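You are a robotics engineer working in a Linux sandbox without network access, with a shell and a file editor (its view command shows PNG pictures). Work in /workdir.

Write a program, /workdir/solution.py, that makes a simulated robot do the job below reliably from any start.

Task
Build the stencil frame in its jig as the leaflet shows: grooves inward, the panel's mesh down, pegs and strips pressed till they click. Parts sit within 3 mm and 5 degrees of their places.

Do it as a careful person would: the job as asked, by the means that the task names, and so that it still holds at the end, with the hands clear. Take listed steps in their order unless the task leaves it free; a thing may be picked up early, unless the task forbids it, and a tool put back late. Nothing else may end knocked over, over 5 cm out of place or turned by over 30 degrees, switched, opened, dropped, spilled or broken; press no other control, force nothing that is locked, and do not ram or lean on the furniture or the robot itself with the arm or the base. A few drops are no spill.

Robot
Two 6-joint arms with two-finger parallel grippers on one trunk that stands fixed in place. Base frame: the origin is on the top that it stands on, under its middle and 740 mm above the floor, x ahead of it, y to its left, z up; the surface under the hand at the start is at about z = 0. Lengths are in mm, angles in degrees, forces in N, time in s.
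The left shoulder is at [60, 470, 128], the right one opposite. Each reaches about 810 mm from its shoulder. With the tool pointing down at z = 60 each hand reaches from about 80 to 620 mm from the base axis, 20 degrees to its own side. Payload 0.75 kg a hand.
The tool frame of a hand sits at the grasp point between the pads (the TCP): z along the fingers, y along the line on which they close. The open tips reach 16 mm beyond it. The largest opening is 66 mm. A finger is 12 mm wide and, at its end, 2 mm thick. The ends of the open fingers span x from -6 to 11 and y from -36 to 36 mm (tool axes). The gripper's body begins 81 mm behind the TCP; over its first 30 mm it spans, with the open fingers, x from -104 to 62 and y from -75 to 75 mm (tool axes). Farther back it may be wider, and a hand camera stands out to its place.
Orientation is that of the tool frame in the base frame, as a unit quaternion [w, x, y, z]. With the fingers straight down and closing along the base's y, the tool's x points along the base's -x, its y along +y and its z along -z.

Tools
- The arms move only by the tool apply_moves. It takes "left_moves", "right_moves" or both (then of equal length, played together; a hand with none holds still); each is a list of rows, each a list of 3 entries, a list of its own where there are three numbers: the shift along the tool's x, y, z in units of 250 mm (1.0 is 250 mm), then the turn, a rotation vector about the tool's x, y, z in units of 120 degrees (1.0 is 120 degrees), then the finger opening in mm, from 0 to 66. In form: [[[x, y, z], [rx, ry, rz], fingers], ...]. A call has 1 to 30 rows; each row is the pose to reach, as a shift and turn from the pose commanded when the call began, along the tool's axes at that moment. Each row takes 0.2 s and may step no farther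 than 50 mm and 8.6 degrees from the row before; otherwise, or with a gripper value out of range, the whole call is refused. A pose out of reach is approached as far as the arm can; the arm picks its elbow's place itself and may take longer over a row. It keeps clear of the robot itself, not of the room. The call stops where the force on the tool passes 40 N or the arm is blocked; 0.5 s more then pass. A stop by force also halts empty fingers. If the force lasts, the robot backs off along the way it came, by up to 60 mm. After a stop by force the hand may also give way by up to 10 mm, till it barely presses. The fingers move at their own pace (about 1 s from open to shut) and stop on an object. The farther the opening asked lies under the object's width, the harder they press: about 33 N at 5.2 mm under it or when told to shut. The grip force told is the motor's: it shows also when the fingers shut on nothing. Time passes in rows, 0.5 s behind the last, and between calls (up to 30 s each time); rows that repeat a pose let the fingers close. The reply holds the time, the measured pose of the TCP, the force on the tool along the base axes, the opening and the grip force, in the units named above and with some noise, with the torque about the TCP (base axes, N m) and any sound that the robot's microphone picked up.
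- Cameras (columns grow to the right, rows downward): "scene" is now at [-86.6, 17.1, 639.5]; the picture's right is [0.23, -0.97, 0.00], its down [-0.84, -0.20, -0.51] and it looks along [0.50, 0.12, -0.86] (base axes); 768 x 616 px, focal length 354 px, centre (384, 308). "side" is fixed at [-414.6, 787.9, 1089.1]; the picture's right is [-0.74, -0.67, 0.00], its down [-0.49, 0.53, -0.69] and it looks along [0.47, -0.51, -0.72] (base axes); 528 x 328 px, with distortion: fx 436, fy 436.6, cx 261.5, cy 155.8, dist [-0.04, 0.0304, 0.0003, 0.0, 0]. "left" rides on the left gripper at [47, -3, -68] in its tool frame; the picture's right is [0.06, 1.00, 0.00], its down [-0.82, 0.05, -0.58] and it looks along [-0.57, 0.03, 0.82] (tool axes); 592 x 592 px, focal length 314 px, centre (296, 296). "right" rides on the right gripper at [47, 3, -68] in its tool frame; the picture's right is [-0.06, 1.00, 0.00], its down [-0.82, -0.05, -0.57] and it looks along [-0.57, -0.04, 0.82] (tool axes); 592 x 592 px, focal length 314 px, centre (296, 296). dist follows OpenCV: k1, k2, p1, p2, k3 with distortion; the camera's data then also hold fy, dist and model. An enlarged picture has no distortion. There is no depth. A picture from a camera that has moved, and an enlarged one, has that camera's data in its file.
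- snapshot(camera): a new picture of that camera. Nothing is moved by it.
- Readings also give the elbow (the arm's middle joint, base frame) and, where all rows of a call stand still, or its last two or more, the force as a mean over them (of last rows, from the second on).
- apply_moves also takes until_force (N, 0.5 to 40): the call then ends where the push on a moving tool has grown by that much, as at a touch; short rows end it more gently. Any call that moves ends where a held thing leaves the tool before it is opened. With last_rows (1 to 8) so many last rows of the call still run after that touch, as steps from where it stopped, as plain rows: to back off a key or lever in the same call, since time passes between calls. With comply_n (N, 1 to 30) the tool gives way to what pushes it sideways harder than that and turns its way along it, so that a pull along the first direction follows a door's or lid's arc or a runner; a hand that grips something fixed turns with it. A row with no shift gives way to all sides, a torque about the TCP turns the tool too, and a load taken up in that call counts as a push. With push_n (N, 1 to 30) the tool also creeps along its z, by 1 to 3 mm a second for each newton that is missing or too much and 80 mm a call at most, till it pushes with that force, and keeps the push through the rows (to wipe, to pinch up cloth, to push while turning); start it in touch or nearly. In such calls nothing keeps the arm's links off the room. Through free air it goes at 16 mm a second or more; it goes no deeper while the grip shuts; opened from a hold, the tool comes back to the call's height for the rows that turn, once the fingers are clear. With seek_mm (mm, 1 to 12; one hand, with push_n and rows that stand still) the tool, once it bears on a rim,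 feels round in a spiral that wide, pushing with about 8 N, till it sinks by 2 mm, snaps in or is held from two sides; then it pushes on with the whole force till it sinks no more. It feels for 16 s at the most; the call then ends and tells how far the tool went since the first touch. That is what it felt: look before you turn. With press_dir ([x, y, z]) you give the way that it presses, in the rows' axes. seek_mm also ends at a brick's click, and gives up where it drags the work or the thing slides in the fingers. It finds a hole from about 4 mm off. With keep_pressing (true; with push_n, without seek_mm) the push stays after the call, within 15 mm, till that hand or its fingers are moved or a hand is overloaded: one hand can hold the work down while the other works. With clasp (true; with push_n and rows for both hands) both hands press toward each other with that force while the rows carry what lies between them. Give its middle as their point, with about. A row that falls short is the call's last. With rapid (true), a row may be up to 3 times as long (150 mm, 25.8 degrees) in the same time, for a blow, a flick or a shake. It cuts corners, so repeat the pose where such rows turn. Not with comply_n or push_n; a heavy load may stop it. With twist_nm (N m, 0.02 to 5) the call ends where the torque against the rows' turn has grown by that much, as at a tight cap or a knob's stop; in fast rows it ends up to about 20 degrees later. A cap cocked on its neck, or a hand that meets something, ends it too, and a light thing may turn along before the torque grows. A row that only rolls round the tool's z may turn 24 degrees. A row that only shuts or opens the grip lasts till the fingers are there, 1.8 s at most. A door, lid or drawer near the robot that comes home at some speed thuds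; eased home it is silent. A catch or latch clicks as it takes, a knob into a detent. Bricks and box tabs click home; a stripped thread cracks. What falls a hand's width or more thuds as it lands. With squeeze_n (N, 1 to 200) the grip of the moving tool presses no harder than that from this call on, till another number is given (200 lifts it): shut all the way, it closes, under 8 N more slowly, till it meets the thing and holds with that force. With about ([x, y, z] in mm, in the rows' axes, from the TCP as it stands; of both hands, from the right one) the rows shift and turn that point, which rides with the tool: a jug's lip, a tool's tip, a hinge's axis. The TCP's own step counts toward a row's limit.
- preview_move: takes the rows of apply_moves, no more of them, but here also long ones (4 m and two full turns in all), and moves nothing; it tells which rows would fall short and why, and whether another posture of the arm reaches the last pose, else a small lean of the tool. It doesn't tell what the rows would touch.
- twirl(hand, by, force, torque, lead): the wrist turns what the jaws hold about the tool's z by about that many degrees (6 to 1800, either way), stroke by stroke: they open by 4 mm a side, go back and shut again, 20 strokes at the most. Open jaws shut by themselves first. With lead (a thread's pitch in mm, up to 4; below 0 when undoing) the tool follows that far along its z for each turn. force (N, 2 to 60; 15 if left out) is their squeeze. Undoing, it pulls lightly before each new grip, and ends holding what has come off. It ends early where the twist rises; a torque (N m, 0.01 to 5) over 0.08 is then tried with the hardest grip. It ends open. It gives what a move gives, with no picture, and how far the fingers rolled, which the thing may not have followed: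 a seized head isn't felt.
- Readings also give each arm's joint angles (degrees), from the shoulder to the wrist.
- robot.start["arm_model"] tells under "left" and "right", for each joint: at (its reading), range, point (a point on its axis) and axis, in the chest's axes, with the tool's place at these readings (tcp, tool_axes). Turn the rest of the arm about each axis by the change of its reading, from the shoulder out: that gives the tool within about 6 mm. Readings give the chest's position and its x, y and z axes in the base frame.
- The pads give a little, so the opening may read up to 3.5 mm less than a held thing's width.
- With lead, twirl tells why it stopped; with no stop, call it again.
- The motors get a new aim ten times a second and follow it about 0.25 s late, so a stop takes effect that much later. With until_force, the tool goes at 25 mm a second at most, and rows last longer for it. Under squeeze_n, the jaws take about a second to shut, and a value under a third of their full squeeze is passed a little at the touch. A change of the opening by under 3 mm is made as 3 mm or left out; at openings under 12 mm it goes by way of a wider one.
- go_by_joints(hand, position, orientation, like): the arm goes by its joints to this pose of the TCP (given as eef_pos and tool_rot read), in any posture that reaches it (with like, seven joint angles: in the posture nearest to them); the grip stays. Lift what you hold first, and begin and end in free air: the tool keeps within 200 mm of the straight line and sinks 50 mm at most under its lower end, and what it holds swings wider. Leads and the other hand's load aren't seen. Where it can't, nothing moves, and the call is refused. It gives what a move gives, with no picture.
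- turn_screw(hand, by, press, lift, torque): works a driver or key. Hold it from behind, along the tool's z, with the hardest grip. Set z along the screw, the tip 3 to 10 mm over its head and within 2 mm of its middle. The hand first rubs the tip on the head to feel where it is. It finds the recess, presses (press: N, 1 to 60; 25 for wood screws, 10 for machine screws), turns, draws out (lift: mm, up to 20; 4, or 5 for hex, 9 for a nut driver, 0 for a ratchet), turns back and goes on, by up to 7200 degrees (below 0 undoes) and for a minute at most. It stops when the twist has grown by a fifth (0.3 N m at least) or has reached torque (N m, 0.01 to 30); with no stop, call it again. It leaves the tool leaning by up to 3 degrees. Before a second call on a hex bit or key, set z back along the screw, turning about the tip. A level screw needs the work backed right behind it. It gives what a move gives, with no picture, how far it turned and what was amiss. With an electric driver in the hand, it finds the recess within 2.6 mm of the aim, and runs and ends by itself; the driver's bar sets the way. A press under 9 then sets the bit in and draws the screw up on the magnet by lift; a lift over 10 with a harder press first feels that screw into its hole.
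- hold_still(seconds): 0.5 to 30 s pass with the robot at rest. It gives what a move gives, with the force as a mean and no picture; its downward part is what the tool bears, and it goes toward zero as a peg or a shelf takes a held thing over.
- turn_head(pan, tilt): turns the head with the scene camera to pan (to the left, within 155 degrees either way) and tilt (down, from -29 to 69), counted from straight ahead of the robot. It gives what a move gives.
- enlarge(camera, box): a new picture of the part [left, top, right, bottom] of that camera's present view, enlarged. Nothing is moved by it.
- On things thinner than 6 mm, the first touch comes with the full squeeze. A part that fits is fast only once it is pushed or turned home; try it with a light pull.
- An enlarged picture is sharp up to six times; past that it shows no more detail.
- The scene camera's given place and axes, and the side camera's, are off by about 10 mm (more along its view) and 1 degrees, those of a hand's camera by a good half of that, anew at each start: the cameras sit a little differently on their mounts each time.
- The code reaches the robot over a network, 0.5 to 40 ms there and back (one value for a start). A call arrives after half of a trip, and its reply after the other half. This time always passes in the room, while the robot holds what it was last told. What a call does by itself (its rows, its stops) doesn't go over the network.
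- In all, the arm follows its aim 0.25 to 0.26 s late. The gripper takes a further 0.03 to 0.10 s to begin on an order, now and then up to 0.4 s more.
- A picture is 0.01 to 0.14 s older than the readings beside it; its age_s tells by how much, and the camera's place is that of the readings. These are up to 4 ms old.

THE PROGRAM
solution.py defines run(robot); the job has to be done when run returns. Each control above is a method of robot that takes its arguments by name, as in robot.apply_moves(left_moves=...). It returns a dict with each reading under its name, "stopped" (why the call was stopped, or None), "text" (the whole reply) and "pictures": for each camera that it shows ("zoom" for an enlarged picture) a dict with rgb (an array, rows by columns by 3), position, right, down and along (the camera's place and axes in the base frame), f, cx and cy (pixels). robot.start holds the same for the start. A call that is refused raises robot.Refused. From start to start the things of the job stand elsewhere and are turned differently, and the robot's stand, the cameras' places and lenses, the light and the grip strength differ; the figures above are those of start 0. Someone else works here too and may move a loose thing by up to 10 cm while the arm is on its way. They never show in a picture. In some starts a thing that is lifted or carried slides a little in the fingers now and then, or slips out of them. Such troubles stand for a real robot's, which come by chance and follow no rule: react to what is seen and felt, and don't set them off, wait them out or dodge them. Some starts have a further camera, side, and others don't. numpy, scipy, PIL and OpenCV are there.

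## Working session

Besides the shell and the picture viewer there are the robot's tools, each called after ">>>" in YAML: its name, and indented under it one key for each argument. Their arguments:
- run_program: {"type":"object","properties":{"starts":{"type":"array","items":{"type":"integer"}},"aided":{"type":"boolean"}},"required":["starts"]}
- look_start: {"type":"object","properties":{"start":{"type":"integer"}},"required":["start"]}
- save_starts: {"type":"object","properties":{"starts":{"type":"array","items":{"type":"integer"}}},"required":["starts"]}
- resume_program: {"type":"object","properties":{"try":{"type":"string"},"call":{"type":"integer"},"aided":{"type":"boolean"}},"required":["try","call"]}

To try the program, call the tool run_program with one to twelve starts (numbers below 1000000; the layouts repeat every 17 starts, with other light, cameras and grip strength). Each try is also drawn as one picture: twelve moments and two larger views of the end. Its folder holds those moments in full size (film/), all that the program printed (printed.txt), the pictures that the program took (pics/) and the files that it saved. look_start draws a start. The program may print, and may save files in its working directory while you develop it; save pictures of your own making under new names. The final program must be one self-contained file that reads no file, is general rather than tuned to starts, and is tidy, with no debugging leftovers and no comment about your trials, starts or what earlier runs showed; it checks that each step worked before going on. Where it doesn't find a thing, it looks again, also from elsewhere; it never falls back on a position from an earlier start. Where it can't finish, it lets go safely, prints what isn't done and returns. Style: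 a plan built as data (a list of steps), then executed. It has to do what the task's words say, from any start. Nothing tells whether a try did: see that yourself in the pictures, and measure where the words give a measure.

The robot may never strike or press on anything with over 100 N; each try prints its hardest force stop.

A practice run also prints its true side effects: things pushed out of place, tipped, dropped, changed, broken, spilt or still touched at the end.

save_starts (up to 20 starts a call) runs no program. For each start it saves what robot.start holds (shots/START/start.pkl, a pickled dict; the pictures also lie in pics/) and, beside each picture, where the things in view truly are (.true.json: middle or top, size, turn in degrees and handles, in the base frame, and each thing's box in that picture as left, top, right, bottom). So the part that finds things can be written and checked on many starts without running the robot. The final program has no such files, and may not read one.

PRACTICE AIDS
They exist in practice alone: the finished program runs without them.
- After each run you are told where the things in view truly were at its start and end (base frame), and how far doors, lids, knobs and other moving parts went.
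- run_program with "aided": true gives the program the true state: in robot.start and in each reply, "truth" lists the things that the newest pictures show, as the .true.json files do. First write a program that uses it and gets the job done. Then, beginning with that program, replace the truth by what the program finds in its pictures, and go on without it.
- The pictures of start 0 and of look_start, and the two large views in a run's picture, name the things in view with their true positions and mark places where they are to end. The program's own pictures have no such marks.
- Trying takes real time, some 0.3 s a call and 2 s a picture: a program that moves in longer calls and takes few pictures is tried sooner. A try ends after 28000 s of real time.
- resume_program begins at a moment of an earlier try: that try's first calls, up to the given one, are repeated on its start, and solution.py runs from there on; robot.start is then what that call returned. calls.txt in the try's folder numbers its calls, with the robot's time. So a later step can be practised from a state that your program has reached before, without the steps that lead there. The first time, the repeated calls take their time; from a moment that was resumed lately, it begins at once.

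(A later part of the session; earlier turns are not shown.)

```bash
cd /workdir && cat src/j_room.py src/g_hand.py
```

```text
# ---------------------------------------------------------------- keeping clear

FINGER = make_fingers(0).skin(3)
FINGER = np.vstack([FINGER[FINGER[:, 2] > -12], make_fingers(0).skin(9)])
FINGER = FINGER[FINGER[:, 1] >= 0]
PALM_SKIN = PALM.skin(22)
ARM_RADIUS = 45
MARGIN = 25     # the room that a hand keeps on its ways
SKIM = 13       # how high a load is carried over what stands on the table
DROOP = 0.15    # and how much higher for each mm that it stands out from the fingers


def back(distance):
    """A move of the tool backward along its fingers."""
    return pose(at=(0, 0, -distance))


def finger_points(opening):
    one = FINGER + (0, opening / 2, 0)
    return np.vstack([one, one * (1, -1, 1)])


def distance_from(bodies, points):
    """How far each row of points stays from some bodies."""
    flat = points.reshape(-1, 3)
    return np.min([shape.distance(carry(inverse(at), flat)) for shape, at in bodies], 0).reshape(points.shape[:2]).min(1)


def apart(tools, opening, bodies):
    """How far the fingers and the palm, at each of some tool poses, stay from some bodies."""
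    out = np.full((2, len(tools)), np.inf)
    for shape, at in bodies:
        local = inverse(at) @ tools
        near = np.flatnonzero(shape.distance(carry(local, np.array([[0, 0, -107]]))[:, 0]) < 215)
        for row, points in zip(out, (finger_points(opening), PALM_SKIN)):
            if len(near):
                distance = shape.distance(carry(local[near], points).reshape(-1, 3)).reshape(len(near), -1).min(1)
                row[near] = np.minimum(row[near], distance)
    return out


class Room:
    """The terrain and the tall things around it, with the margins that the parts of an arm keep from them."""

    def __init__(self, terrain, posts):
        self.terrain, self.posts = terrain, posts

    @functools.lru_cache(maxsize=8)
    def wider(self, margin):
        return self.terrain.grown(margin)

    def for_fingers(self, tools, opening, margin):
        return self.wider(margin).clearance(carry(tools, finger_points(opening)))

    def for_arm(self, arm, postures, opening):
        """For each posture, the height to spare under the palm and the forearm, and the room beside the tall things."""
        elbow, wrist, tools = arm.chain(postures)
        forearm = wrist[:, None] + (elbow - wrist)[:, None] * np.linspace(0, 0.8, 5)[:, None]
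        under = np.minimum(self.wider(12).clearance(carry(tools, PALM_SKIN)), self.wider(ARM_RADIUS).clearance(forearm) - ARM_RADIUS)
        return np.array([under, np.minimum(apart(tools, opening, self.posts).min(0), distance_from(self.posts, forearm) - ARM_RADIUS) - 6])

    def for_travel(self, hand, postures, bodies=()):
        """The same for a whole hand and its load, and beside some more bodies."""
        tools = hand.arm.tool(postures)
        opening = max(hand.opening, hand.asked)
        rooms = [self.for_arm(hand.arm, postures, opening), (self.for_fingers(tools, opening, 12), apart(tools, opening, bodies).min(0))]
        if hand.held:
            skin = carry(inverse(hand.grip), hand.held.shape.skin(10))
            load = carry(tools, skin)
            droop = DROOP * np.maximum(norm(skin, axis=1) - 30, 0)
            rooms.append((self.wider(12).clearance(load - np.outer(droop, UP)), distance_from([*self.posts, *bodies], load)))
        return np.min(rooms, 0)


def rows_through(arm, postures, pace=1.0):
    """Rows along straight ways, in joint angles, from posture to posture; gentle at both ends."""
    postures = np.array(postures)
    fine = np.vstack([np.linspace(a, b, 25)[:-1] for a, b in zip(postures, postures[1:])] + [postures[-1:]])
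    tools = arm.tool(fine)
    steps = gap(tools[:-1], tools[1:])
    cost = np.max([norm(steps[:, :3], axis=1) / 40, norm(steps[:, 3:], axis=1) / 7, np.abs(np.diff(fine, axis=0)).max(1) / 12], 0)
    length = np.r_[0, np.cumsum(cost / pace + 1e-9)]
    pitch = np.r_[0.5, np.ones(max(math.ceil(length[-1] - 1.3), 0)), 0.55, 0.25]
    marks = np.cumsum(pitch) / pitch.sum() * length[-1]
    return np.array([np.interp(marks, length, joint) for joint in fine.T]).T


def raised(arm, q, height, drawn_in):
    """A posture whose tool is higher and nearer to the shoulder; by the shoulder alone if need be."""
    tool = arm.tool(q)
    straight = arm.joints(shifted(tool, height * UP + drawn_in * unit((arm.foot - tool)[:3, 3] * (1, 1, 0))))
    if joint_room(straight) > 2 and np.abs(straight - q).max() < 70:
        return straight
    return np.maximum(q - (0, height / 7, 0, 0, 0, 0), np.minimum(q, JOINT_RANGE[0]))


def withdrawn(arm, q, distance):
    """A posture whose tool is drawn back along its fingers, if there is one."""
    behind = arm.joints(arm.tool(q) @ back(distance))
    return behind if joint_room(behind) > 0 and np.abs(behind - q).max() < 70 else q


def moved(first, second):
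    """How far tools move over the table; a degree of turn counts as a millimetre."""
    steps = gap(first, second)
    return norm(steps[:, :2], axis=1) + norm(steps[:, 3:], axis=1)


def skimming(hand, goal, room):
    """The way to a posture, no higher over the table than need be; a load that slips has not far to fall."""
    fine = np.vstack([hand.q, rows_through(hand.arm, [hand.q, goal], 0.3)])
    tools = hand.arm.tool(fine)
    gone = np.r_[0, np.cumsum(moved(tools[:-1], tools[1:]))]
    needed = tools[:, 2, 3] + SKIM + 4 - room.for_travel(hand, fine)[0]
    heights = (needed - 0.4 * np.abs(gone - gone[:, None])).max(1)
    heights = np.maximum(heights, np.interp(gone, gone[[0, -1]] + (0, 1e-6), tools[[0, -1], 2, 3]))
    low = hand.arm.joints(shifted(tools, np.outer(heights - tools[:, 2, 3], UP)))
    return [hand.q, *low, goal] if joint_room(low).min() > -1 and np.abs(low - fine).max() < 60 else None


def ways_to(hand, goal, room, detours, least_lift):
    """Ways to a posture, the plainest first: the postures to pass, the room to keep under and beside the hand, and the pace."""
    low = hand.held and not least_lift and skimming(hand, goal, room)
    if low:
        yield low, (SKIM, MARGIN), 0.55
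    lifts = [lift for lift in ((0, 0), (35, 0), (70, 0), (40, 60), (120, 0), (90, 120), (190, 0), (190, 120)) if lift[0] >= least_lift]
    for margin, via, drawn_back, lift in itertools.product((MARGIN, MARGIN / 2), [[]] + [[q] for q in detours], (0, 80), lifts):
        first, last = (withdrawn(hand.arm, q, drawn_back) for q in (hand.q, goal))
        yield [hand.q, first] + [raised(hand.arm, q, *lift) for q in [first, *via, last]] + [last, goal], (margin, margin), 0.8 if hand.held else 1


def route(hand, goal, room, bodies, detours, least_lift):
    """Rows that take a hand to a posture clear of everything, or None. From a tight end it has to go straight up."""
    ends = np.array([hand.q, goal])
    spares = np.minimum(room.for_travel(hand, ends, bodies) - 3, 8).T[..., None]
    for postures, margins, pace in ways_to(hand, goal, room, detours, least_lift):
        checked = rows_through(hand.arm, postures, 0.4)
        tools, wanted = hand.arm.tool(checked), np.outer(margins, np.ones(len(checked)))
        for end, spare in zip(hand.arm.tool(ends), spares):
            aside, away = moved(end, tools), norm(tools[:, :3, 3] - end[:3, 3], axis=1)
            wanted = np.min([wanted, spare + 2 * aside, np.maximum(spare, 0) + away / 6], 0)
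            wanted[0, (aside < 5) & (tools[:, 2, 3] > end[2, 3] - 1)] = -np.inf
        if (room.for_travel(hand, checked, bodies) >= wanted).all():
            return rows_through(hand.arm, postures, pace)
    return None
# ---------------------------------------------------------------- driving one arm

SAG = np.array([0, 0.21, 0.12, 0.65, 0.5, 0])               # degrees for each N m of the arm's weight
STICKING = np.array([0.18, 0.62, 0.58, 0.2, 0.3, 0.27])     # degrees that a joint trails its command
SCATTER = np.array([0.1, 0.14, 0.2, 0.15, 0.18, 0.18])      # how exactly a joint goes where it is sent
STIFFNESS = np.array([3.3, 3.3, 4.1, 1.5, 1.5, 0.8])        # N m for each degree
JOINT_SETS = np.array(list(itertools.product((False, True), repeat=6)))[1:]
WIDE = 66.0


class Trouble(Exception):
    """A step did not go as planned."""


class Hand:
    """One arm: keeps track of its command, and makes up for the sag and friction of its joints."""

    def __init__(self, robot, name):
        self.robot, self.name = robot, name
        self.side = 1 if name == 'left' else -1
        self.signs = np.array([-1, 1, 1, -1, 1, -1]) if name == 'left' else np.ones(6)
        self.nominal = self.arm = Arm(self.side)
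        self.learnt = np.zeros((2, 6))
        self.sightings, self.tint = [], np.ones(3)
        self.held, self.grip = None, ORIGIN         # the part in the fingers, and the tool's pose in that part's frame
        self.width = 0                              # the opening at which it was gripped
        self.clicked = False
        self.read(robot.start)
        self.asked = WIDE if self.opening > 60 else float(self.opening)
        self.command, self.sure = self.nominal.tool(self.q), False

    def read(self, reply):
        """Takes the joint angles that agree best with all readings."""
        self.reply = reply
        q = np.delete(reply[self.name + '_joint angles'], 2) * self.signs
        told = pose(Rotation.from_quat(np.roll(reply[self.name + '_tool_rot'], -1)).as_matrix(), reply[self.name + '_eef_pos'])
        trust = np.array([1, 1, 1, 1.2, 1.2, 1.2])
        rows = np.vstack([self.nominal.slopes(q) * trust[:, None], 1.6 * np.eye(6)])
        self.q = q + np.linalg.lstsq(rows, np.r_[gap(self.nominal.tool(q), told) * trust, np.zeros(6)], rcond=None)[0]
        self.opening = reply[self.name + '_grip_width']
        self.clicked |= any(word in str(reply.get('heard')) for word in ('snap', 'click'))

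    @property
    def tool(self):
        return self.arm.tool(self.q)

    def gripper(self):
        """The shapes of the gripper, each with its pose."""
        return [(fingers_at(round(self.opening * 2) * 5), self.tool), (PALM, self.tool)]

    def picture(self, zoom=1):
        """A view from the hand's camera, at the place where the arm's model puts it."""
        if zoom == 1:
            picture = self.robot.snapshot(camera=self.name)['pictures'][self.name]
            self.picture_size = np.array(picture['rgb'].shape[1::-1])
        else:
            box = np.outer((1 - 1 / zoom, 1 + 1 / zoom), self.picture_size / 2).astype(int)
            picture = self.robot.enlarge(camera=self.name, box=box.ravel().tolist())['pictures']['zoom']
        view = View(picture, tint=self.tint)
        self.q = self.nominal.joints(view.told @ inverse(self.nominal.mount))
        view.posture, view.camera = self.q, self.tool @ self.arm.mount
        view.hiding = [(self.gripper()[0][0], inverse(self.arm.mount), 1.5)]
        return view

    def trail(self, q, way):
        """How far the joints end from their command after going up (1), down (-1) or nowhere (0)."""
        weight = self.nominal.weight_on_joints(q)
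        sticking = STICKING + np.abs(weight) * (0, 0.087, 0, 0.1, 0.1, 0)
        return SAG * weight - way * sticking + (self.learnt[0] * (1 - way) + self.learnt[1] * (1 + way)) / 2

    def learn(self, goal, way, gain):
        miss = np.clip(self.q - goal, -1, 1)
        self.learnt = np.clip(self.learnt + gain * miss * [way < 0, way > 0], -1, 1)

    def anchor(self, q):
        """Goes to a posture in free air by a call that leaves no doubt about the command."""
        command = self.nominal.tool(q)
        self.read(self.robot.go_by_joints(hand=self.name, position=command[:3, 3].tolist(),
                                          orientation=np.roll(Rotation.from_matrix(command[:3, :3]).as_quat(), 1).tolist(),
                                          like=np.insert(q * self.signs, 2, 0).tolist()))
        self.command, self.sure = command, not self.reply['stopped']

    def make_sure(self):
        if not self.sure:
            with contextlib.suppress(self.robot.Refused):
                self.anchor(self.q - self.trail(self.q, 0))

    def send(self, commands):
        """Plays commanded joint angles, one set a row. Tells whether they ran to their end."""
        if not np.isfinite(commands).all():
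            raise Trouble(f'the {self.name} arm cannot reach there')
        poses = [self.command]
        for goal in self.nominal.tool(np.array(commands)):
            step = gap(poses[-1], goal)
            count = math.ceil(max(norm(step[:3]) / 48, norm(step[3:]) / 8.2, 1))
            poses += [nudged(poses[-1], step * (i + 1) / count) for i in range(count)]
        for first in range(1, len(poses), 21):
            batch = np.array(poses[first:first + 21])
            rows = [[(s[:3, 3] / 250).tolist(), (turn_vec(s[:3, :3]) / 120).tolist(), self.asked]
                    for s in inverse(self.command) @ batch]
            self.read(self.robot.apply_moves(**{self.name + '_moves': rows}))
            self.command, cut_short = batch[-1], self.reply['stopped'] or 'out of reach' in self.reply['text']
            if cut_short:
                say('  SHORT', self.robot.n, self.q) if not self.reply['stopped'] else 0
                self.command, self.sure = self.nominal.tool(self.q - self.trail(self.q, 0)), False
            if self.held and abs(self.opening - self.width) > 4:
                raise Trouble(f'the {self.held.kind} has slipped in the fingers')
            if cut_short:
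                return False
        return True

    def follow(self, path, rest=0):
        """Takes the joints through the postures of a path, one a row."""
        path = np.array(path)
        moves = np.diff(np.vstack([self.q, path]), axis=0)
        ways = np.sign(moves) * (np.abs(np.cumsum(moves[::-1], 0)[::-1]) + np.abs(np.cumsum(moves, 0)) > 0.2)
        commands = path - self.trail(path, ways)
        done = self.send(list(commands) + [commands[-1]] * rest)
        if done and np.abs(self.q - path[-1]).max() < 1.5:
            self.learn(path[-1], ways[-1], 0.3)
        return done

    def line(self, goal, step=25):
        """The postures along the straight way to a pose of the tool, slowing toward its end."""
        way = gap(self.tool, goal)
        count = math.ceil(max(norm(way[:3]) / step, norm(way[3:]) / 5, 1)) + 1
        shares = np.minimum((np.arange(count) + 1) / (count - 0.7), 1)
        return self.arm.joints(np.array([nudged(self.tool, way * share) for share in shares]))

    def slide(self, goal, step=25, rest=0):
        path = self.line(goal, step) if np.isfinite(goal).all() else None
        if path is None or joint_room(path).min() < -8:
            raise Trouble(f'the {self.name} arm cannot go that way')
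        return self.follow(path, rest)

    def creep(self, command, rows):
        """Changes the commanded joint angles evenly over some rows."""
        start = self.nominal.joints(self.command)
        return self.send([start + (command - start) * min(i / rows, 1) for i in range(1, rows + 2)])

    def ease(self, step, rows):
        """Turns some joints slowly by a step, and leaves the others where they stick."""
        goal = self.q + step - self.trail(self.q + step, np.sign(step))
        return self.creep(np.where(step != 0, goal, self.nominal.joints(self.command)), rows)

    def bear_down(self, tool, point, forces, lowest):
        """Pushes a point of the tool down, ever harder, till it clicks or is low enough. Gives the height reached."""
        for force in forces:
            astray = carry(self.tool, point) - carry(tool, point)
            aim = self.arm.joints(shifted(tool, np.r_[astray[:2] / 2, min(astray[2], 0)]))
            bend = -np.degrees(self.arm.slopes(aim, point)[2]) / 1000 * force / STIFFNESS
            before = carry(self.tool, point)[2]
            went = self.creep(aim + bend - self.trail(aim, np.clip(bend / 0.2, -1, 1)), 3)
            say('    push', self.name, force, carry(self.tool, point) - (*carry(tool, point)[:2], lowest), self.reply[self.name + '_ft_force'], self.clicked)
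            if not went:
                return before
            if self.clicked or carry(self.tool, point)[2] < lowest:
                break
        reached = carry(self.tool, point)[2]
        self.creep(self.q - self.trail(self.q, 0), 2)
        return reached

    def set_fingers(self, opening, rest=0):
        self.asked = float(np.clip(opening, 0, WIDE))
        return self.send([self.nominal.joints(self.command)] * (1 + rest))

    def settle(self, goal, point, slack, tries=10):
        """Brings a point of the tool to its goal by the fewest and finest joints. Gives what is left, in slacks; inf if blocked."""
        for attempt in range(tries + 1):
            miss = gap(self.tool @ pose(at=point), goal @ pose(at=point)) / slack
            left = max(norm(miss[:2]), np.abs(miss[2:]).max())
            if norm((miss * slack)[:3]) > 9:
                say('  FAR', miss * slack)
                return math.inf
            if left < 1 + 0.1 * attempt or attempt == tries:
                return left
            slopes = self.arm.slopes(self.q, point) / np.array(slack)[:, None]
            best = math.inf, np.zeros(6)
            for used in JOINT_SETS:
                step = np.zeros(6)
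                step[used] = np.linalg.lstsq(slopes[:, used], miss, rcond=None)[0]
                cost = norm(miss - slopes @ step) ** 2 + 0.4 * norm(slopes * SCATTER * used) ** 2
                if cost < best[0] and np.abs(step).max() < 4:
                    best = cost, step
            aim, way = self.q + best[1], np.sign(best[1])
            if not self.send([aim - self.trail(aim, way)] * 3):
                return math.inf
            self.learn(aim, way, 0.5)
```

```bash
cd /workdir && cat src/l_cell.py
```

```text
# ---------------------------------------------------------------- the robot and what it knows

IN_ITS_PLACE = {False: (3, 3, 0.2, 0.2, 0.2, 2), True: (1, 1, 4, 2, 2, 1)}      # how far off a large and a small part may be


class Cell:
    """Both hands, the head camera and all that is known about the table."""

    def __init__(self, robot):
        self.robot = robot
        self.hands = [Hand(robot, name) for name in ('left', 'right')]
        self.parts = []
        self.phantoms = []          # parts that were not found again from close by
        self.mishaps = []           # where things went wrong
        self.base = None            # the poses of the robot's base and of its head camera in the jig's frame
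        self.head = None
        self.calibrated = []
        self.inspected = False
        self.rng = np.random.default_rng(1)

    def other(self, hand):
        return self.hands[hand is self.hands[0]]

    # -- what is where

    def lying(self, but=None):
        return [p for p in self.parts if p is not but and all(p is not h.held for h in self.hands)]

    def loose(self, kind=None):
        return [p for p in self.lying() if p.place is None and kind in (None, p.kind)]

    def seated(self, kind=None):
        return [p for p in self.parts if p.place is not None and kind in (None, p.kind)]

    def fast(self, part):
        """Whether a part has clicked, or is held by one that has."""
        return part.place is not None and any(p.home and (p is part or part.kind not in SMALL and part.touches(p, 3)) for p in self.parts)

    def unseat(self, part):
        """Counts a part as loose again, and with it those that rest on it."""
        for above in self.seated():
            if ORDER.index(above.kind) > ORDER.index(part.kind) and above.touches(part, 3) and not self.fast(above):
                self.unseat(above)
        part.place = None

    def bodies(self, but=None):
        return self.scenery + [p.body for p in self.lying(but)]

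    def room(self, but=None):
        return Room(self.fixed.plus(p.body for p in self.lying(but)), self.posts)

    def ground(self, but=None):
        """What loose parts may lie on."""
        bodies = [p.body for p in self.lying(but) if p.place is not None or p.kind not in SMALL]
        return Terrain().plus(self.station + bodies).grown(-3)

    def mishaps_near(self, part):
        return sum(norm(point - part.pose[:3, 3]) < 20 for point in self.mishaps)

    # -- getting about

    @staticmethod
    def parked(hand):
        return hand.nominal.joints(pose(rot_z(15 * hand.side) @ DOWN, (311, 537 * hand.side, 300)))

    def beside(self, hand):
        """The other hand's gripper and load."""
        other = self.other(hand)
        return other.gripper() + ([(other.held.shape, other.tool @ inverse(other.grip))] if other.held else [])

    def travel(self, hand, goal, rest=0):
        """Takes a hand to a posture, clear of the table, the other hand and its load; higher if it meets something."""
        if joint_room(goal) < -3:
            raise Trouble(f'the {hand.name} arm cannot reach there')
        detours = [hand.nominal.joints(pose(rot_z(-50 * hand.side) @ DOWN, (280, 230 * hand.side, 280))), self.parked(hand)]
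        for least_lift in (0, 35, 70):
            hand.make_sure()
            rows = route(hand, goal, self.room(), self.beside(hand), detours, least_lift)
            if rows is None:
                break
            if hand.follow(rows, rest) and np.abs(hand.q - goal).max() < 4:
                return hand.make_sure()
            hand.sure = False
        raise Trouble(f'the {hand.name} arm found no clear way')

    def park(self, hand):
        if np.abs(hand.q - self.parked(hand)).max() > 4:
            self.travel(hand, self.parked(hand))

    def outlooks(self, hand, marks, nearest, farthest, upward=0.0):
        """Postures, well over the table, whose camera has one of some marks in the middle of its view or so far up in it."""
        room, reach = self.room(), self.rng.uniform(nearest, farthest, 1500)
        tools = np.array([pose(turn(np.r_[self.rng.normal(0, 24, 2), 0]) @ rot_z(self.rng.uniform(0, 360)) @ DOWN) for _ in reach])
        cameras = tools @ hand.arm.mount
        sight = cameras[:, :3, :3] @ unit((0, -upward, 1))
        tools = shifted(tools, self.rng.choice(marks, len(reach)) - cameras[:, :3, 3] - sight * reach[:, None])
        postures = hand.arm.joints(tools)
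        good = np.flatnonzero((joint_room(postures) > 8) & (sight[:, 2] < -0.6))
        good = good[(room.for_fingers(tools[good], WIDE, 45) > 55) & (room.for_arm(hand.arm, postures[good], WIDE).min(0) > 65)
                    & (room.wider(45).clearance(carry(tools[good], PALM_SKIN)) > 40)]
        return postures[good], reach[good], -sight[good, 2]

    # -- looking over the table

    def head_picture(self):
        """An enlarged picture of the part of the head camera's view that shows the table."""
        low, high = np.clip([self.table_pixels.min(0), self.table_pixels.max(0)], 0, self.head_size)
        counts = np.ceil((high - low) / self.head_size * 3.6).astype(int)
        tile = np.ceil(self.head_size * ((high - low + 4 * counts) / counts / self.head_size).max())
        xs, ys = (np.linspace(a, b - side, n).clip(0, size - side) for a, b, side, n, size in zip(low, high, tile, counts, self.head_size))
        boxes = [np.r_[x, y, (x, y) + tile].astype(int).tolist() for y in ys for x in xs]
        return stitched([self.robot.enlarge(camera='scene', box=box)['pictures']['zoom'] for box in boxes])

    def head_view(self):
        for hand in self.hands:
            self.park(hand)
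        view = View(self.head_picture(), self.head, tint=self.head_tint)
        self.follow_jig(view)
        return view

    def stand(self, base, board, table):
        """Takes note of where the robot, the board and the table's backdrop stand in the jig's frame."""
        self.station = STATION[:2] + [(RACKS, board), (BOARD, board)]
        self.scenery = self.station[:3] + [(BACKDROP, table), (PEDESTALS, base)]
        self.fixed = Terrain().plus(self.station)
        self.posts = [(BACKDROP, table), (POLE, base)] + [(KEEP_OUT, base @ pose(at=SHOULDER * (1, h.side, 0))) for h in self.hands]
        for hand in self.hands:
            hand.arm = Arm(hand.side, base, hand.arm.errors)
        self.base, self.board, self.table = base, board, table

    def follow_jig(self, view):
        """The jig can slide on the board, and the board on the table; in the jig's frame, all else then moves."""
        jig, board, parts = self.station[:2], self.station[2:], [p.body for p in self.lying()]
        move, board_move = inverse(slid(view, jig, board + parts)), slid(view, board, jig + parts)
        for part in self.loose():
            if not JIG.covers(part.pose[:3, 3]):
                on_board = BOARD.covers(carry(inverse(self.board), part.pose[:3, 3]))
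                part.pose = move @ (board_move if on_board else ORIGIN) @ part.pose
        view.camera = self.head = move @ self.head
        self.stand(move @ self.base, move @ board_move @ self.board, move @ self.table)
        for hand in self.calibrated:
            hand.sightings = [(q, move @ camera, covariance) for q, camera, covariance in hand.sightings]
            hand.arm = calibrated(hand.arm, hand.sightings)

    def find_jig(self):
        """Takes the arms out of the view, and finds the jig and the parts."""
        for hand in self.hands:
            hand.anchor(self.parked(hand))
        for pan, tilt in ((0, 52), (0, 44), (20, 52), (-20, 52)):
            self.robot.turn_head(pan=pan, tilt=tilt)
            whole = View(self.robot.snapshot(camera='scene')['pictures']['scene'])
            self.head_size = whole.size
            self.table_pixels = whole.pixels([(x, y, 20) for x, y in ((40, 430), (200, 660), (750, 660)) for y in (y, -y)])
            picture = self.head_picture()
            station = find_station(picture)
            if station:
                break
        else:
            raise Trouble('the jig is not to be seen')
        base, camera = station
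        self.head_tint = colour_cast([View(picture, camera)])
        self.head = fit_camera(View(picture, camera, tint=self.head_tint), STATION, [], 1.5)[0]
        self.stand(base, ORIGIN, ORIGIN)
        self.survey(View(picture, self.head, tint=self.head_tint))

    def still_there(self, part, view):
        """Whether a view shows a part where it is thought to be."""
        bodies = self.bodies(part)
        if part.place is None:
            again = or_freely(rated(part.kind, part.pose, [view], bodies, 2, self.ground(part)), part.pose, [view], bodies, 2)
        else:
            again = rated(part.kind, part.pose, [view], bodies, 2, sigma=IN_ITS_PLACE[part.kind in SMALL])
        say('    there', part.kind, part.place, again.score, gap(part.pose, again.pose))
        return again.score > 0.8 * SURE[part.kind] and norm(gap(again.pose, part.pose)[:3]) < 5.5

    def open_places(self, kind):
        """The places for a kind of part that are empty and ready for it."""
        ready = all(len(self.seated(k)) == KIT[k] for k in MADE_BY[kind])
        return [i for i in range(KIT[kind]) if ready and all(p.place != i for p in self.seated(kind))]

    def take_in(self, part):
        """Adds a part that has been found; as seated, if it lies in a place."""
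        for index, turned in itertools.product(self.open_places(part.kind), alike(part.kind)):
            place = PLACES[part.kind][index] @ turned
            aside, height = off_place(part.shape, part.pose, place)
            if part.pose[2, 2] > 0.996 and (aside < 4.5 and height < 10 if part.kind in SMALL else aside < 2.5 and height < 3.5):
                part.place = index
                part.pose = nudged(place, gap(place, part.pose) * ((0, 0, 1, 0, 0, 0) if part.kind in SMALL else (1, 1, 0, 0, 0, 1)))
                break
        self.parts.append(part)

    def survey(self, view):
        """Keeps the parts that a view of the whole table still shows, and seeks the others in it."""
        for part in [p for p in self.parts if not self.fast(p) and not self.still_there(p, view)]:
            self.unseat(part)
            self.parts.remove(part)
        for kinds in (BARS + ('panel',), ('strip',), ('peg',)):
            for kind, index in [(k, i) for k in kinds if k in SMALL for i in self.open_places(k)]:
                part = rated(kind, shifted(PLACES[kind][index], 3 * UP), [view], self.bodies(), 3, sigma=IN_ITS_PLACE[True])
                if part.score > 0.45 and sum(p.kind == kind for p in self.parts) < KIT[kind] and not any(map(part.overlaps, self.parts)):
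                    self.take_in(part)
            for part in sorted(search(view, kinds, self.parts, self.ground(), self.scenery, self.phantoms), key=lambda p: ORDER.index(p.kind)):
                self.take_in(part)
        say('  survey', len(self.seated()), [(p.kind, p.pose[:3, 3].round().astype(int).tolist(), round(float(p.score), 2)) for p in self.loose()])

    def look_around(self, kind):
        """Seeks a part with the hands' cameras, from over every stretch of the table; first where something last went wrong."""
        spots = carry(self.base, [(x, y, 10) for x in (110, 270, 430, 590) for y in np.linspace(-550, 550, 7)])
        last = self.mishaps[-1] if self.mishaps else np.zeros(3)
        for spot in spots[np.argsort(norm(spots - last, axis=1))]:
            hand = min(self.hands, key=lambda h: norm(h.arm.foot[:3, 3] - spot))
            postures, _, steepness = self.outlooks(hand, [spot], 230, 290, 0.4)
            if len(postures):
                self.park(self.other(hand))
                hand.asked = WIDE
                self.travel(hand, postures[np.argmin(np.abs(postures - hand.q).max(1) / 400 - steepness)], 3)
                view = hand.picture()
                self.sight(hand, [view], 3)
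                self.parts += search(view, [kind], self.parts, self.ground(), self.scenery)
                say('  around', spot, len(self.loose(kind)))
                if self.loose(kind):
                    return
        raise Trouble(f'a {kind} is nowhere to be seen')

    # -- calibration

    def calibration_postures(self, hand, count):
        """Postures, as unlike each other as can be, from which the camera sees the jig; the first from afar."""
        marks = np.array([(0, 0, 30), (-hand.side * 110, 70, 30), (-hand.side * 110, -70, 30), (hand.side * 90, 0, 30)])
        postures, reach, steepness = self.outlooks(hand, marks, 190, 340)
        chosen, spread = [postures[np.argmax(reach + 400 * steepness)]], np.array([20, 20, 30, 35, 25, 70])
        while len(chosen) < count:
            chosen.append(postures[norm((postures[:, None] - chosen) / spread, axis=2).min(1).argmax()])
        ordered = [chosen.pop(0)]
        while chosen:
            ordered.append(chosen.pop(np.abs(chosen - ordered[-1]).max(1).argmin()))
        return ordered

    def sight(self, hand, views, reach, afresh=False):
        """Adds what some views show of the station to the hand's calibration, and corrects the views by it."""
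        others = [p.body for p in self.lying()]
        for view in views:
            fits = [fit_camera(view, self.station, others, reach)]
            if afresh and support(fits[0][2]) < 0.55:
                view.camera = aimed(view)
                for wider in (2 * reach, reach):
                    fits.append(fit_camera(view, self.station, others, wider))
                    view.camera = fits[-1][0]
            camera, covariance, traces = max(fits, key=lambda fit: support(fit[2]))
            if support(traces) > 0.42 and sum(t.count for t in traces) > 40:
                hand.sightings.append((view.posture, camera, covariance))
        if hand.sightings:
            hand.arm = calibrated(hand.arm, hand.sightings)
        for view in views:
            view.camera = hand.arm.tool(view.posture) @ hand.arm.mount

    def calibrate(self, hand):
        """Measures how an arm and its camera are really built."""
        views, hand.sightings = [], []
        for q in self.calibration_postures(hand, 9):
            self.travel(hand, q)
            views.append(hand.picture())
        for reach in (8, 6, 4, 2):
            afresh, hand.sightings = len(hand.sightings) < 6, []
            self.sight(hand, views, 8 if afresh else reach, afresh)
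            say('  calibrated', hand.name, len(hand.sightings))
        if len(hand.sightings) < 6:
            hand.arm = Arm(hand.side, self.base)
            raise Trouble(f'the {hand.name} camera cannot make out the jig')
        hand.tint = colour_cast(views)
        self.calibrated.append(hand)
        self.park(hand)
```

```bash
cd /workdir && cat src/n_watch.py; cat dev/replay.py; cat /tmp/inf.py
```

```text
# ---------------------------------------------------------------- close looks with the hands' cameras

CAMERA_DOUBT = (0.6, 0.6, 0.6, 0.15, 0.15, 0.15)
IN_FINGERS = np.array([3, 0.5, 3, 3, 8, 1.5])       # how far a part may be from where it is thought to be held
ON_ITS_OWN = np.array([2, 2, 3, 4, 4, 3])           # the same for one that has been let go
CLEARLY_SEEN = {'long bar': 0.65, 'short bar': 0.65, 'panel': 0.65, 'strip': 0.65, 'peg': 0.6}


def bars_in_jig(cell, but=None):
    return [p for p in cell.seated() if p is not but and p.kind in BARS]


def place_of(cell, kind, index, makers=None):
    """A place, moved along with the bars that make it."""
    at = PLACES[kind][index]
    bars = [p for p in bars_in_jig(cell) if p.kind in (makers or MADE_BY[kind])]
    if kind in SMALL:
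        bars = [min(bars, key=lambda p: p.shape.distance(carry(inverse(p.pose), at[None, :3, 3]))[0])]
    steps = np.array([gap(at, bar.pose @ inverse(PLACES[bar.kind][bar.place]) @ at) for bar in bars] or [np.zeros(6)])
    step = steps.mean(0) * (1, 1, 0, 0, 0, 1)
    if kind == 'short bar':
        step[5] = -math.degrees((steps[0, 0] - steps[1, 0]) / (bars[0].pose[1, 3] - bars[1].pose[1, 3]))
    return nudged(at, step)


class Look:
    """Pictures of one part by one or both hands, fitted together with the jig and the bars in it."""

    def __init__(self, cell, part, hands, zoom=1):
        self.part, self.hands = part, hands
        self.views = [hand.picture(zoom if i else 1) for i, hand in enumerate(hands)]
        for hand, view in zip(hands, self.views):
            view.hiding += [(shape, inverse(view.camera) @ at, 2.0) for shape, at in cell.other(hand).gripper()]
        by_jig = np.abs(hands[0].tool[:2, 3]).max() < 170 and hands[0].tool[2, 3] < 125
        self.marks = [CORNERS, JIG] if by_jig else []
        self.bars = bars_in_jig(cell, part) if by_jig else []
        self.others = [p.body for p in cell.lying(part) if p not in self.bars and norm(p.pose[:2, 3]) < 300]

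    def arrange(self, x, guess, pivot, held):
        """The poses of the part, the cameras and the bars for some parameters."""
        count = 6 + 6 * len(self.views)
        cameras = [nudged(view.camera, step) for view, step in zip(self.views, x[6:count].reshape(-1, 6))]
        at = pivot @ nudged(ORIGIN, x[:6]) @ inverse(pivot) @ guess
        bars = [nudged(bar.pose, np.array([a, b, 0, 0, 0, c])) for bar, (a, b, c) in zip(self.bars, x[count:].reshape(-1, 3))]
        return cameras[0] @ inverse(self.views[0].camera) @ at if held else at, cameras, bars

    def fit(self, guess, pivot, doubt, reach, held):
        """The share of the part's edges that are found near a guess, whether the jig is amiss, and the poses."""
        def layout(x):
            at, cameras, bars = self.arrange(x, guess, pivot, held)
            things = [(self.part.shape, at)] + [(b.shape, p) for b, p in zip(self.bars, bars)] + [(s, ORIGIN) for s in self.marks]
            entries = []
            for view, eye in zip(self.views, inverse(np.array(cameras))):
                seen = [(shape, eye @ p, 0.5) for shape, p in things + self.others]
                entries += [(view, *seen[i][:2], seen[:i] + seen[i + 1:] + view.hiding) for i in range(len(things))]
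            return entries

        x, _, traces = solve(layout, np.r_[doubt, CAMERA_DOUBT * len(self.views), (0.7, 0.7, 0.4) * len(self.bars)], reach)
        own = traces[::len(traces) // len(self.views)]
        rest = [t for t in traces if t not in own]
        say('    fit', x[:6], [(t.count, round(support([t]), 2)) for t in own], 'cam', np.abs(x[6:9]).max(), 'rest', sum(t.count for t in rest), support(rest), show(traces))
        amiss = sum(t.count for t in rest) > 100 and support(rest) < 0.25
        return (support(own) * min(1, sum(t.count for t in own) / 30), amiss, *self.arrange(x, guess, pivot, held))

    def best(self, guesses, pivot, doubt, held):
        """Tries guesses till one fits well, and keeps what the best of them tells. Gives its score."""
        fits = []
        for guess, reach in guesses:
            fits.append(self.fit(guess, pivot, doubt, reach, held))
            if fits[-1][0] > CLEARLY_SEEN[self.part.kind]:
                break
        score, self.jig_amiss, at, cameras, bars = max(fits, key=lambda fit: fit[0])
        self.frames = {hand: view.camera @ inverse(camera) for hand, view, camera in zip(self.hands, self.views, cameras)}
        if score > SURE[self.part.kind] * 0.8:
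            self.part.pose = at
            for bar, found in zip(self.bars, () if self.jig_amiss else bars):
                bar.pose = found
        return score

    def check_jig(self):
        if self.jig_amiss:
            raise Trouble('the jig is not where it was')


def watch_held(cell, hand, helper=None, grips=(), zoom=1):
    """Measures how a part lies in the fingers. Gives, for each hand, the move from true poses to those to send it to."""
    part = hand.held
    look = Look(cell, part, [hand] + [helper] * bool(helper), zoom)
    pivot = hand.tool @ pose(at=PINCH)
    guesses = [(hand.tool @ inverse(grip), 2.5) for grip in (hand.grip, *grips)]
    guesses += [(pivot @ pose(rot_y(angle)) @ inverse(pivot) @ guesses[0][0], 6) for angle in (0, 14, -14, 30, -30)]
    if look.best(guesses, pivot, IN_FINGERS, True) <= SURE[part.kind] * 0.8:
        raise Trouble(f'the {part.kind} is not in the fingers as it should be')
    hand.grip = inverse(look.frames[hand] @ part.pose) @ hand.tool
    look.check_jig()
    return look.frames


def watch_seated(cell, part, hands):
    """Measures where a part has come to lie in the frame."""
    guesses = [(part.pose, 2.5), (part.pose, 6), (shifted(part.pose, 6 * UP), 8)]
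    look = Look(cell, part, hands)
    if look.best(guesses, part.pose, ON_ITS_OWN, False) <= SURE[part.kind] * 0.8:
        raise Trouble(f'the {part.kind} is not to be seen in its place')
    look.check_jig()


def watch_lying(cell, hand, part):
    """Measures from close by where a loose part lies."""
    view, bodies, ground = hand.picture(), cell.bodies(part), cell.ground(part)
    cell.sight(hand, [view], 2.5)
    seen = rated(part.kind, part.pose, [view], bodies, 4, ground)
    if seen.score < 0.75 and part.kind != 'panel':
        others = outline_guesses(view, part.kind, part.pose[:3, 3], bodies) if part.kind in SMALL else rolled(part.pose)
        seen = best_of(part.kind, [seen.pose] + others, [view], bodies, ground)
    seen = or_freely(seen, part.pose, [view], bodies, 4)
    say('    lying', part.kind, gap(part.pose, seen.pose), seen.score, show(fit_pose(part.shape, seen.pose, [view], bodies, .3, [.01] * 6)[1]))
    if seen.score < SURE[part.kind] or any(seen.overlaps(p) for p in cell.lying(part)):
        cell.parts.remove(part)
        cell.phantoms.append(part)
        raise Trouble(f'a {part.kind} is no longer where it was')
    part.pose = min(seen.pose @ alike(part.kind), key=lambda at: norm(gap(at, part.pose)[3:]))


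def viewpoint(cell, helper, hand, posture, point):
    """A posture from which one hand's camera sees, from the side, a point under the other hand; or None."""
    rng, count = np.random.default_rng(3), 3000
    cameras = np.tile(ORIGIN, (count, 1, 1))
    cameras[:, :3, :3] = (rotations(2, rng.uniform(0, 360, count)) @ rotations(1, rng.uniform(115, 150, count))
                          @ rotations(2, rng.uniform(0, 360, count)))
    sight, reach, tool = cameras[:, :3, 2], rng.uniform(150, 330, count), hand.arm.tool(posture)
    cameras[:, :3, 3] = point - sight * reach[:, None]
    postures = helper.arm.joints(cameras @ inverse(helper.arm.mount))
    own = unit(point - (tool @ hand.arm.mount)[:3, 3])
    costs = reach / 90 + 4 * (sight @ own) ** 2 - 1.5 * sight[:, 2] + np.where(joint_room(postures) > 8, 0, np.inf)
    order = np.argsort(costs + np.abs(postures - helper.q).max(1) / 150)[:min(np.isfinite(costs).sum(), 300)]
    shapes = [shape for shape, _ in hand.gripper()]
    bodies = [(shape, tool @ back(way)) for shape in shapes for way in (-10, STAND_BACK)] + [(hand.held.shape, tool @ inverse(hand.grip))]
    order = order[(cell.room().for_travel(helper, postures[order], bodies).min(0) > 28) & (arms_apart(helper, postures[order], hand, posture) > 140)]
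    marks = carry(inverse(tool), point + np.array([(x, y, z) for x in (-4, 4) for y in (-4, 4) for z in (-5, 6)]))
    for i in order:
        if hand.held.kind not in SMALL or not any(shape.hides(marks, carry(inverse(tool), cameras[i, :3, 3]), 1).any() for shape in shapes):
            return postures[i]
    return None
"""replay(run, n): runs the try's solution.py on the recorded replies till call n (or the end); gives its globals and frames."""
import sys,glob,os,json,pickle,cv2,numpy as np; sys.path.insert(0,'/workdir/dev')
from calls import calls
class Halt(BaseException): pass
def replay(run,n=10**9,verbose=False,patch=None):
    C=calls(run); files=[f for f in sorted(glob.glob(f'/workdir/runs/{run}/pics/*.png'),key=lambda f:int(os.path.basename(f).split('_')[0])) if int(os.path.basename(f).split('_')[0])>0]
    src=open(f'/workdir/runs/{run}/solution.py').read().replace('run = _wrap(run)','')
    G={'__name__':'sol'}; exec(compile(src,f'/workdir/runs/{run}/solution.py','exec'),G)
    G['say']=(lambda *a:print(*[round(float(x),2) if isinstance(x,(float,np.floating)) else x for x in a])) if verbose else lambda *a:None
    G['show']=lambda *a:''; G['keep']=lambda *a:''
    if patch: patch(G)
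    class R:
        Refused=RuntimeError; start=C[0][2]; i=0; n=0; k=0; clock=0
        def __getattr__(s,name):
            def call(**kw):
                if s.n>=n or s.i+1>=len(C): raise Halt
                s.i+=1; nm,kw0,rep=C[s.i]
                if nm!=name: print('DIVERGED at',s.i,nm,name); raise Halt
                if isinstance(rep,str): raise RuntimeError(rep)
                s.n+=1
                for cam,p in rep['pictures'].items():
                    while not files[s.k].endswith(f'_{cam}.png'): s.k+=1
                    p['rgb']=cv2.imread(files[s.k])[...,::-1].copy(); p['file']=files[s.k]; s.k+=1
                return rep
            return call
    F={}
    try: G['run'](R())
    except BaseException as e:
        if not isinstance(e,Halt): print('raised',repr(e))
        tb=e.__traceback__
        while tb: F[tb.tb_frame.f_code.co_name]=tb.tb_frame.f_locals; tb=tb.tb_next
    return G,F
import sys; sys.path.insert(0,'/workdir/dev')
from replay import replay
import numpy as np,pickle
np.set_printoptions(precision=1,suppress=True,linewidth=190)
def patch(G):
    s0=G['seating']; ch=G['chain_of_holds']; last={}
    def seating(cell,kind,hand,grips,widths,room):
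        out=s0(cell,kind,hand,grips,widths,room)
        if sys._getframe(1).f_code.co_name=='bring' and not any(np.isfinite(c).any() for c,_ in out.values()):
            best=[]
            for i in out:
                tools=G['shifted'](G['PLACES'][kind][i],G['LET_GO'][kind]*G['UP'])@grips; w=widths[0]
                q=hand.arm.joints(tools); jr=G['joint_room'](q); jb=G['joint_room'](hand.arm.joints(tools@G['back'](55))); ju=G['joint_room'](hand.arm.joints(G['shifted'](tools,35*G['UP'])))
                for k in range(len(tools)):
                    if tools[k,2,2]<-.3 and jr[k]>-3:
                        t=tools[k:k+1]; v=np.r_[jr[k]-5,jb[k]-2,ju[k]-1,room.for_fingers(t,w,1)-.7,room.for_fingers(t,w+7,1)-.7,room.for_arm(hand.arm,q[k:k+1],w+14)[:,0]-5]
                        best.append((np.nan_to_num(v,nan=-50).min(),i,v))
            if best:
                b=max(best,key=lambda b:b[0]); print(cell.robot.n,kind,hand.name,'place',b[1],'jr,jb,ju,f0,f7,under,beside',b[2],'pinch',G['carry'](hand.grip,G['PINCH']),'y',hand.grip[:3,1].round(2).tolist(),flush=True)
        return out
    G['seating']=seating
for run in sys.argv[1:]: print(run); replay(run,patch=patch)
```

```bash
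cd /workdir && grep -n "TROUBLE" runs/021_start31/out.txt | head -20; grep -n "TROUBLE" runs/021_start39/out.txt | head -5; grep -n "TROUBLE" runs/021_start46/out.txt | head -12; cat src/c_parts.py | sed -n 45,100p; cat src/e_arm.py | sed -n 1,30p
```

```text
255:TROUBLE seat strip 3 a strip cannot be made out 542 [('fit_part', 2393), ('pick_up', 2204)]
301:TROUBLE seat strip 4 the right arm cannot go that way 616 [('fit_part', 2398), ('bring', 2379), ('seat', 2347), ('let_go', 2255), ('slide', 841)]
326:TROUBLE seat strip 6 there is no way to take a strip 659 [('fit_part', 2390), ('next_part', 1954)]
332:TROUBLE seat strip 6 there is no way to take a strip 669 [('fit_part', 2390), ('next_part', 1954)]
338:TROUBLE seat strip 6 there is no way to take a strip 677 [('fit_part', 2390), ('next_part', 1954)]
344:TROUBLE seat strip 6 there is no way to take a strip 685 [('fit_part', 2390), ('next_part', 1954)]
350:TROUBLE seat strip 6 there is no way to take a strip 693 [('fit_part', 2390), ('next_part', 1954)]
356:TROUBLE seat strip 6 there is no way to take a strip 701 [('fit_part', 2390), ('next_part', 1954)]
362:TROUBLE seat strip 6 there is no way to take a strip 709 [('fit_part', 2390), ('next_part', 1954)]
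368:TROUBLE seat strip 6 there is no way to take a strip 717 [('fit_part', 2390), ('next_part', 1954)]
374:TROUBLE seat strip 6 there is no way to take a strip 725 [('fit_part', 2390), ('next_part', 1954)]
64:TROUBLE seat short bar 2 there is no way to take a short bar 156 [('fit_part', 2390), ('next_part', 1954)]
84:TROUBLE seat short bar 2 there is no way to take a short bar 167 [('fit_part', 2390), ('next_part', 1954)]
104:TROUBLE seat short bar 2 there is no way to take a short bar 175 [('fit_part', 2390), ('next_part', 1954)]
124:TROUBLE seat short bar 2 there is no way to take a short bar 183 [('fit_part', 2390), ('next_part', 1954)]
144:TROUBLE seat short bar 2 there is no way to take a short bar 191 [('fit_part', 2390), ('next_part', 1954)]
48:TROUBLE seat short bar 1 something is in the way of the fingers 120 [('fit_part', 2393), ('pick_up', 2206), ('reach_for', 2146)]
121:TROUBLE seat short bar 2 a short bar will not go in 250 [('fit_part', 2398), ('bring', 2379), ('seat', 2343)]
143:TROUBLE seat short bar 2 there is no way to take a short bar 268 [('fit_part', 2390), ('next_part', 1954)]
163:TROUBLE seat short bar 2 there is no way to take a short bar 276 [('fit_part', 2390), ('next_part', 1954)]
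183:TROUBLE seat short bar 2 there is no way to take a short bar 284 [('fit_part', 2390), ('next_part', 1954)]
203:TROUBLE seat short bar 2 there is no way to take a short bar 292 [('fit_part', 2390), ('next_part', 1954)]
223:TROUBLE seat short bar 2 there is no way to take a short bar 300 [('fit_part', 2390), ('next_part', 1954)]
243:TROUBLE seat short bar 2 there is no way to take a short bar 308 [('fit_part', 2390), ('next_part', 1954)]
263:TROUBLE seat short bar 2 there is no way to take a short bar 316 [('fit_part', 2390), ('next_part', 1954)]
283:TROUBLE seat short bar 2 there is no way to take a short bar 324 [('fit_part', 2390), ('next_part', 1954)]

def make_corners():
    def profile(inner, outer):
        return [(inner, FLOOR), (outer, FLOOR), (outer, 32), (inner + 3, 32), (inner, 27.8)]
    solids = []
    for mirror in itertools.product((1, -1), (1, -1), (1,)):
        solids.append(Solid(*[np.array([(x, y, z) for x, z in profile(131, 144.2)]) * mirror for y in (69.9, 114.1)]))
        solids.append(Solid(*[np.array([(x, y, z) for y, z in profile(101, 114.1)]) * mirror for x in (100, 130.2)]))
    return Shape(solids, colour='yellow', step=3)


def make_racks():
    return Shape([block(x - 36, x + 36, y - 9, y + 9, BOARD_TOP, 19.5) for x, y in RACK_SLOTS]
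                 + [block(191.5, 398.5, -149, -121, BOARD_TOP, 22.6)],
                 [block(x - 31.2, x + 31.2, y - 3.2, y + 3.2, 12, 19.5) for x, y in RACK_SLOTS], [], 'wood', step=4)


def make_fingers(opening):
    """Both fingers in the tool's axes; only the straight ends have edges that are fitted."""
    sections = [(16, -1.45, 8.45, 0, 2.1), (-24, -15, 16.9, 3.6, 17.4), (-38, -20, 29, 4.5, 23), (-81, -25, 29, 5, 26)]
    solids = []
    for side in (1, -1):
        cuts = [np.array(outline(x0, x1, y0 + opening / 2, y1 + opening / 2, z)) * (1, side, 1)
                for z, x0, x1, y0, y1 in sections]
        solids += [Solid(cuts[i + 1], cuts[i], edged=i == 0) for i in range(3)]
        solids[-3].edges = solids[-3].edges[4:]
    return Shape(solids, colour='black', step=1.0)


@functools.lru_cache(maxsize=None)
def fingers_at(tenths):
    return make_fingers(tenths / 10)


RACK_SLOTS = list(itertools.product((235, 355), (-75, -28, 19)))
SHAPES = {'long bar': make_long_bar(), 'short bar': make_short_bar(), 'panel': make_panel(),
          'peg': make_peg(), 'strip': make_strip()}
PLACES = {'long bar': [pose(rot_z(180), (0, 83.3, 33)), pose(at=(0, -83.3, 33))],
          'short bar': [pose(rot_z(90), (113, 0, 33)), pose(rot_z(-90), (-113, 0, 33))],
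          'peg': [pose(at=(x, y, 40)) for x in (113, -113) for y in (83, -83)],
          'panel': [pose(at=(0, 0, 33))],
          'strip': [pose(at=(x, y, 42.5)) for x in (45, -45) for y in (83.3 - SLOT_Y, SLOT_Y - 83.3)]
          + [pose(rot_z(90), (x, 0, 42.5)) for x in (113 - SLOT_Y, SLOT_Y - 113)]}
CORNERS, RACKS = make_corners(), make_racks()
JIG = Shape([block(-146, 146, -116, 116, BOARD_TOP, FLOOR, bevel=0.8)], colour='black', step=8)
BOARD = Shape([block(-440, 440, -165, 165, 0, BOARD_TOP, bevel=0.8)], step=12)
STATION = [(shape, ORIGIN) for shape in (CORNERS, JIG, RACKS, BOARD)]
LEAFLET = Solid(outline(-215, 215, 177, 380, 0), outline(-215, 215, 332, 380, 265), edged=False)
WALL = Solid(outline(-800, 800, 372, 400, 0), outline(-800, 800, 372, 400, 900), edged=False)
BACKDROP = Shape([LEAFLET, WALL], motley=[LEAFLET, WALL])
PALM = Shape([block(-22, 27, -76, 76, -112, -72), block(27, 63, -13, 13, -90, -58), block(-104, -22, -33, 33, -130, -81),
              block(-36, 36, -36, 36, -230, -112)], step=50)
PEDESTALS = Shape([drum(0, 0, 56, 0, 60)] + [drum(60, y, radius, 0, top) for y in (-470, 470)
                                             for radius, top in ((120, 10), (80, 78), (42, 170))], colour='black')
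POLE = Shape([drum(-20, 0, 55, 0, 900)])
KEEP_OUT = Shape([drum(0, 0, 107, 0, 67), drum(0, 0, 34, 0, 153)])      # what an arm shuns round its own foot
# ---------------------------------------------------------------- arm kinematics

SHOULDER = np.array([60, 470, 128.])        # of the left arm; the right one is its mirror image
UPPER_ARM, UPPER_BEND = math.hypot(59.55, 300), math.degrees(math.atan2(59.55, 300))
FOREARM, HAND_LENGTH = 300.0, 199.74
JOINT_RANGE = np.array([[-120, -70, 20, -165, 14, -170], [120, 66, 168, 165, 121, 170.]])
CAMERA_MOUNT = {1: pose(turn((-28.08, -26.45, 83.6)), (45.7, -4.3, -68.65)),
                -1: pose(turn((-26.87, -28.56, 90.22)), (46.88, 3.48, -68.25))}
ERROR_SIZE = np.r_[0.5, 0.5, 0.6, 1.5, 1.5, 1.5,        # joint zeros
                   14, 14, 2, 0.2, 0.2, 1.0,            # place of the arm's foot beside the jig
                   1.5, 0.8, 1.2,                       # link lengths
                   0.4, 0.4, 0.4, 0.25, 0.25, 0.25,     # fingers on the wrist
                   4, 4, 4, 0.7, 0.7, 0.7]              # camera on the hand


def rotations(axis, angles):
    """A stack of rotations about one coordinate axis."""
    c, s = np.cos(np.radians(angles)), np.sin(np.radians(angles))
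    out = np.zeros(np.shape(angles) + (3, 3))
    i, j = (axis + 1) % 3, (axis + 2) % 3
    out[..., axis, axis], out[..., i, i], out[..., j, j], out[..., i, j], out[..., j, i] = 1, c, c, -s, s
    return out


class Arm:
    """Joint angles to tool poses and back, for stacks of them, with the given errors of build."""

    def __init__(self, side, base=ORIGIN, errors=0 * ERROR_SIZE):
        self.side, self.base, self.errors = side, base, errors
        self.zeros = errors[:6]
```

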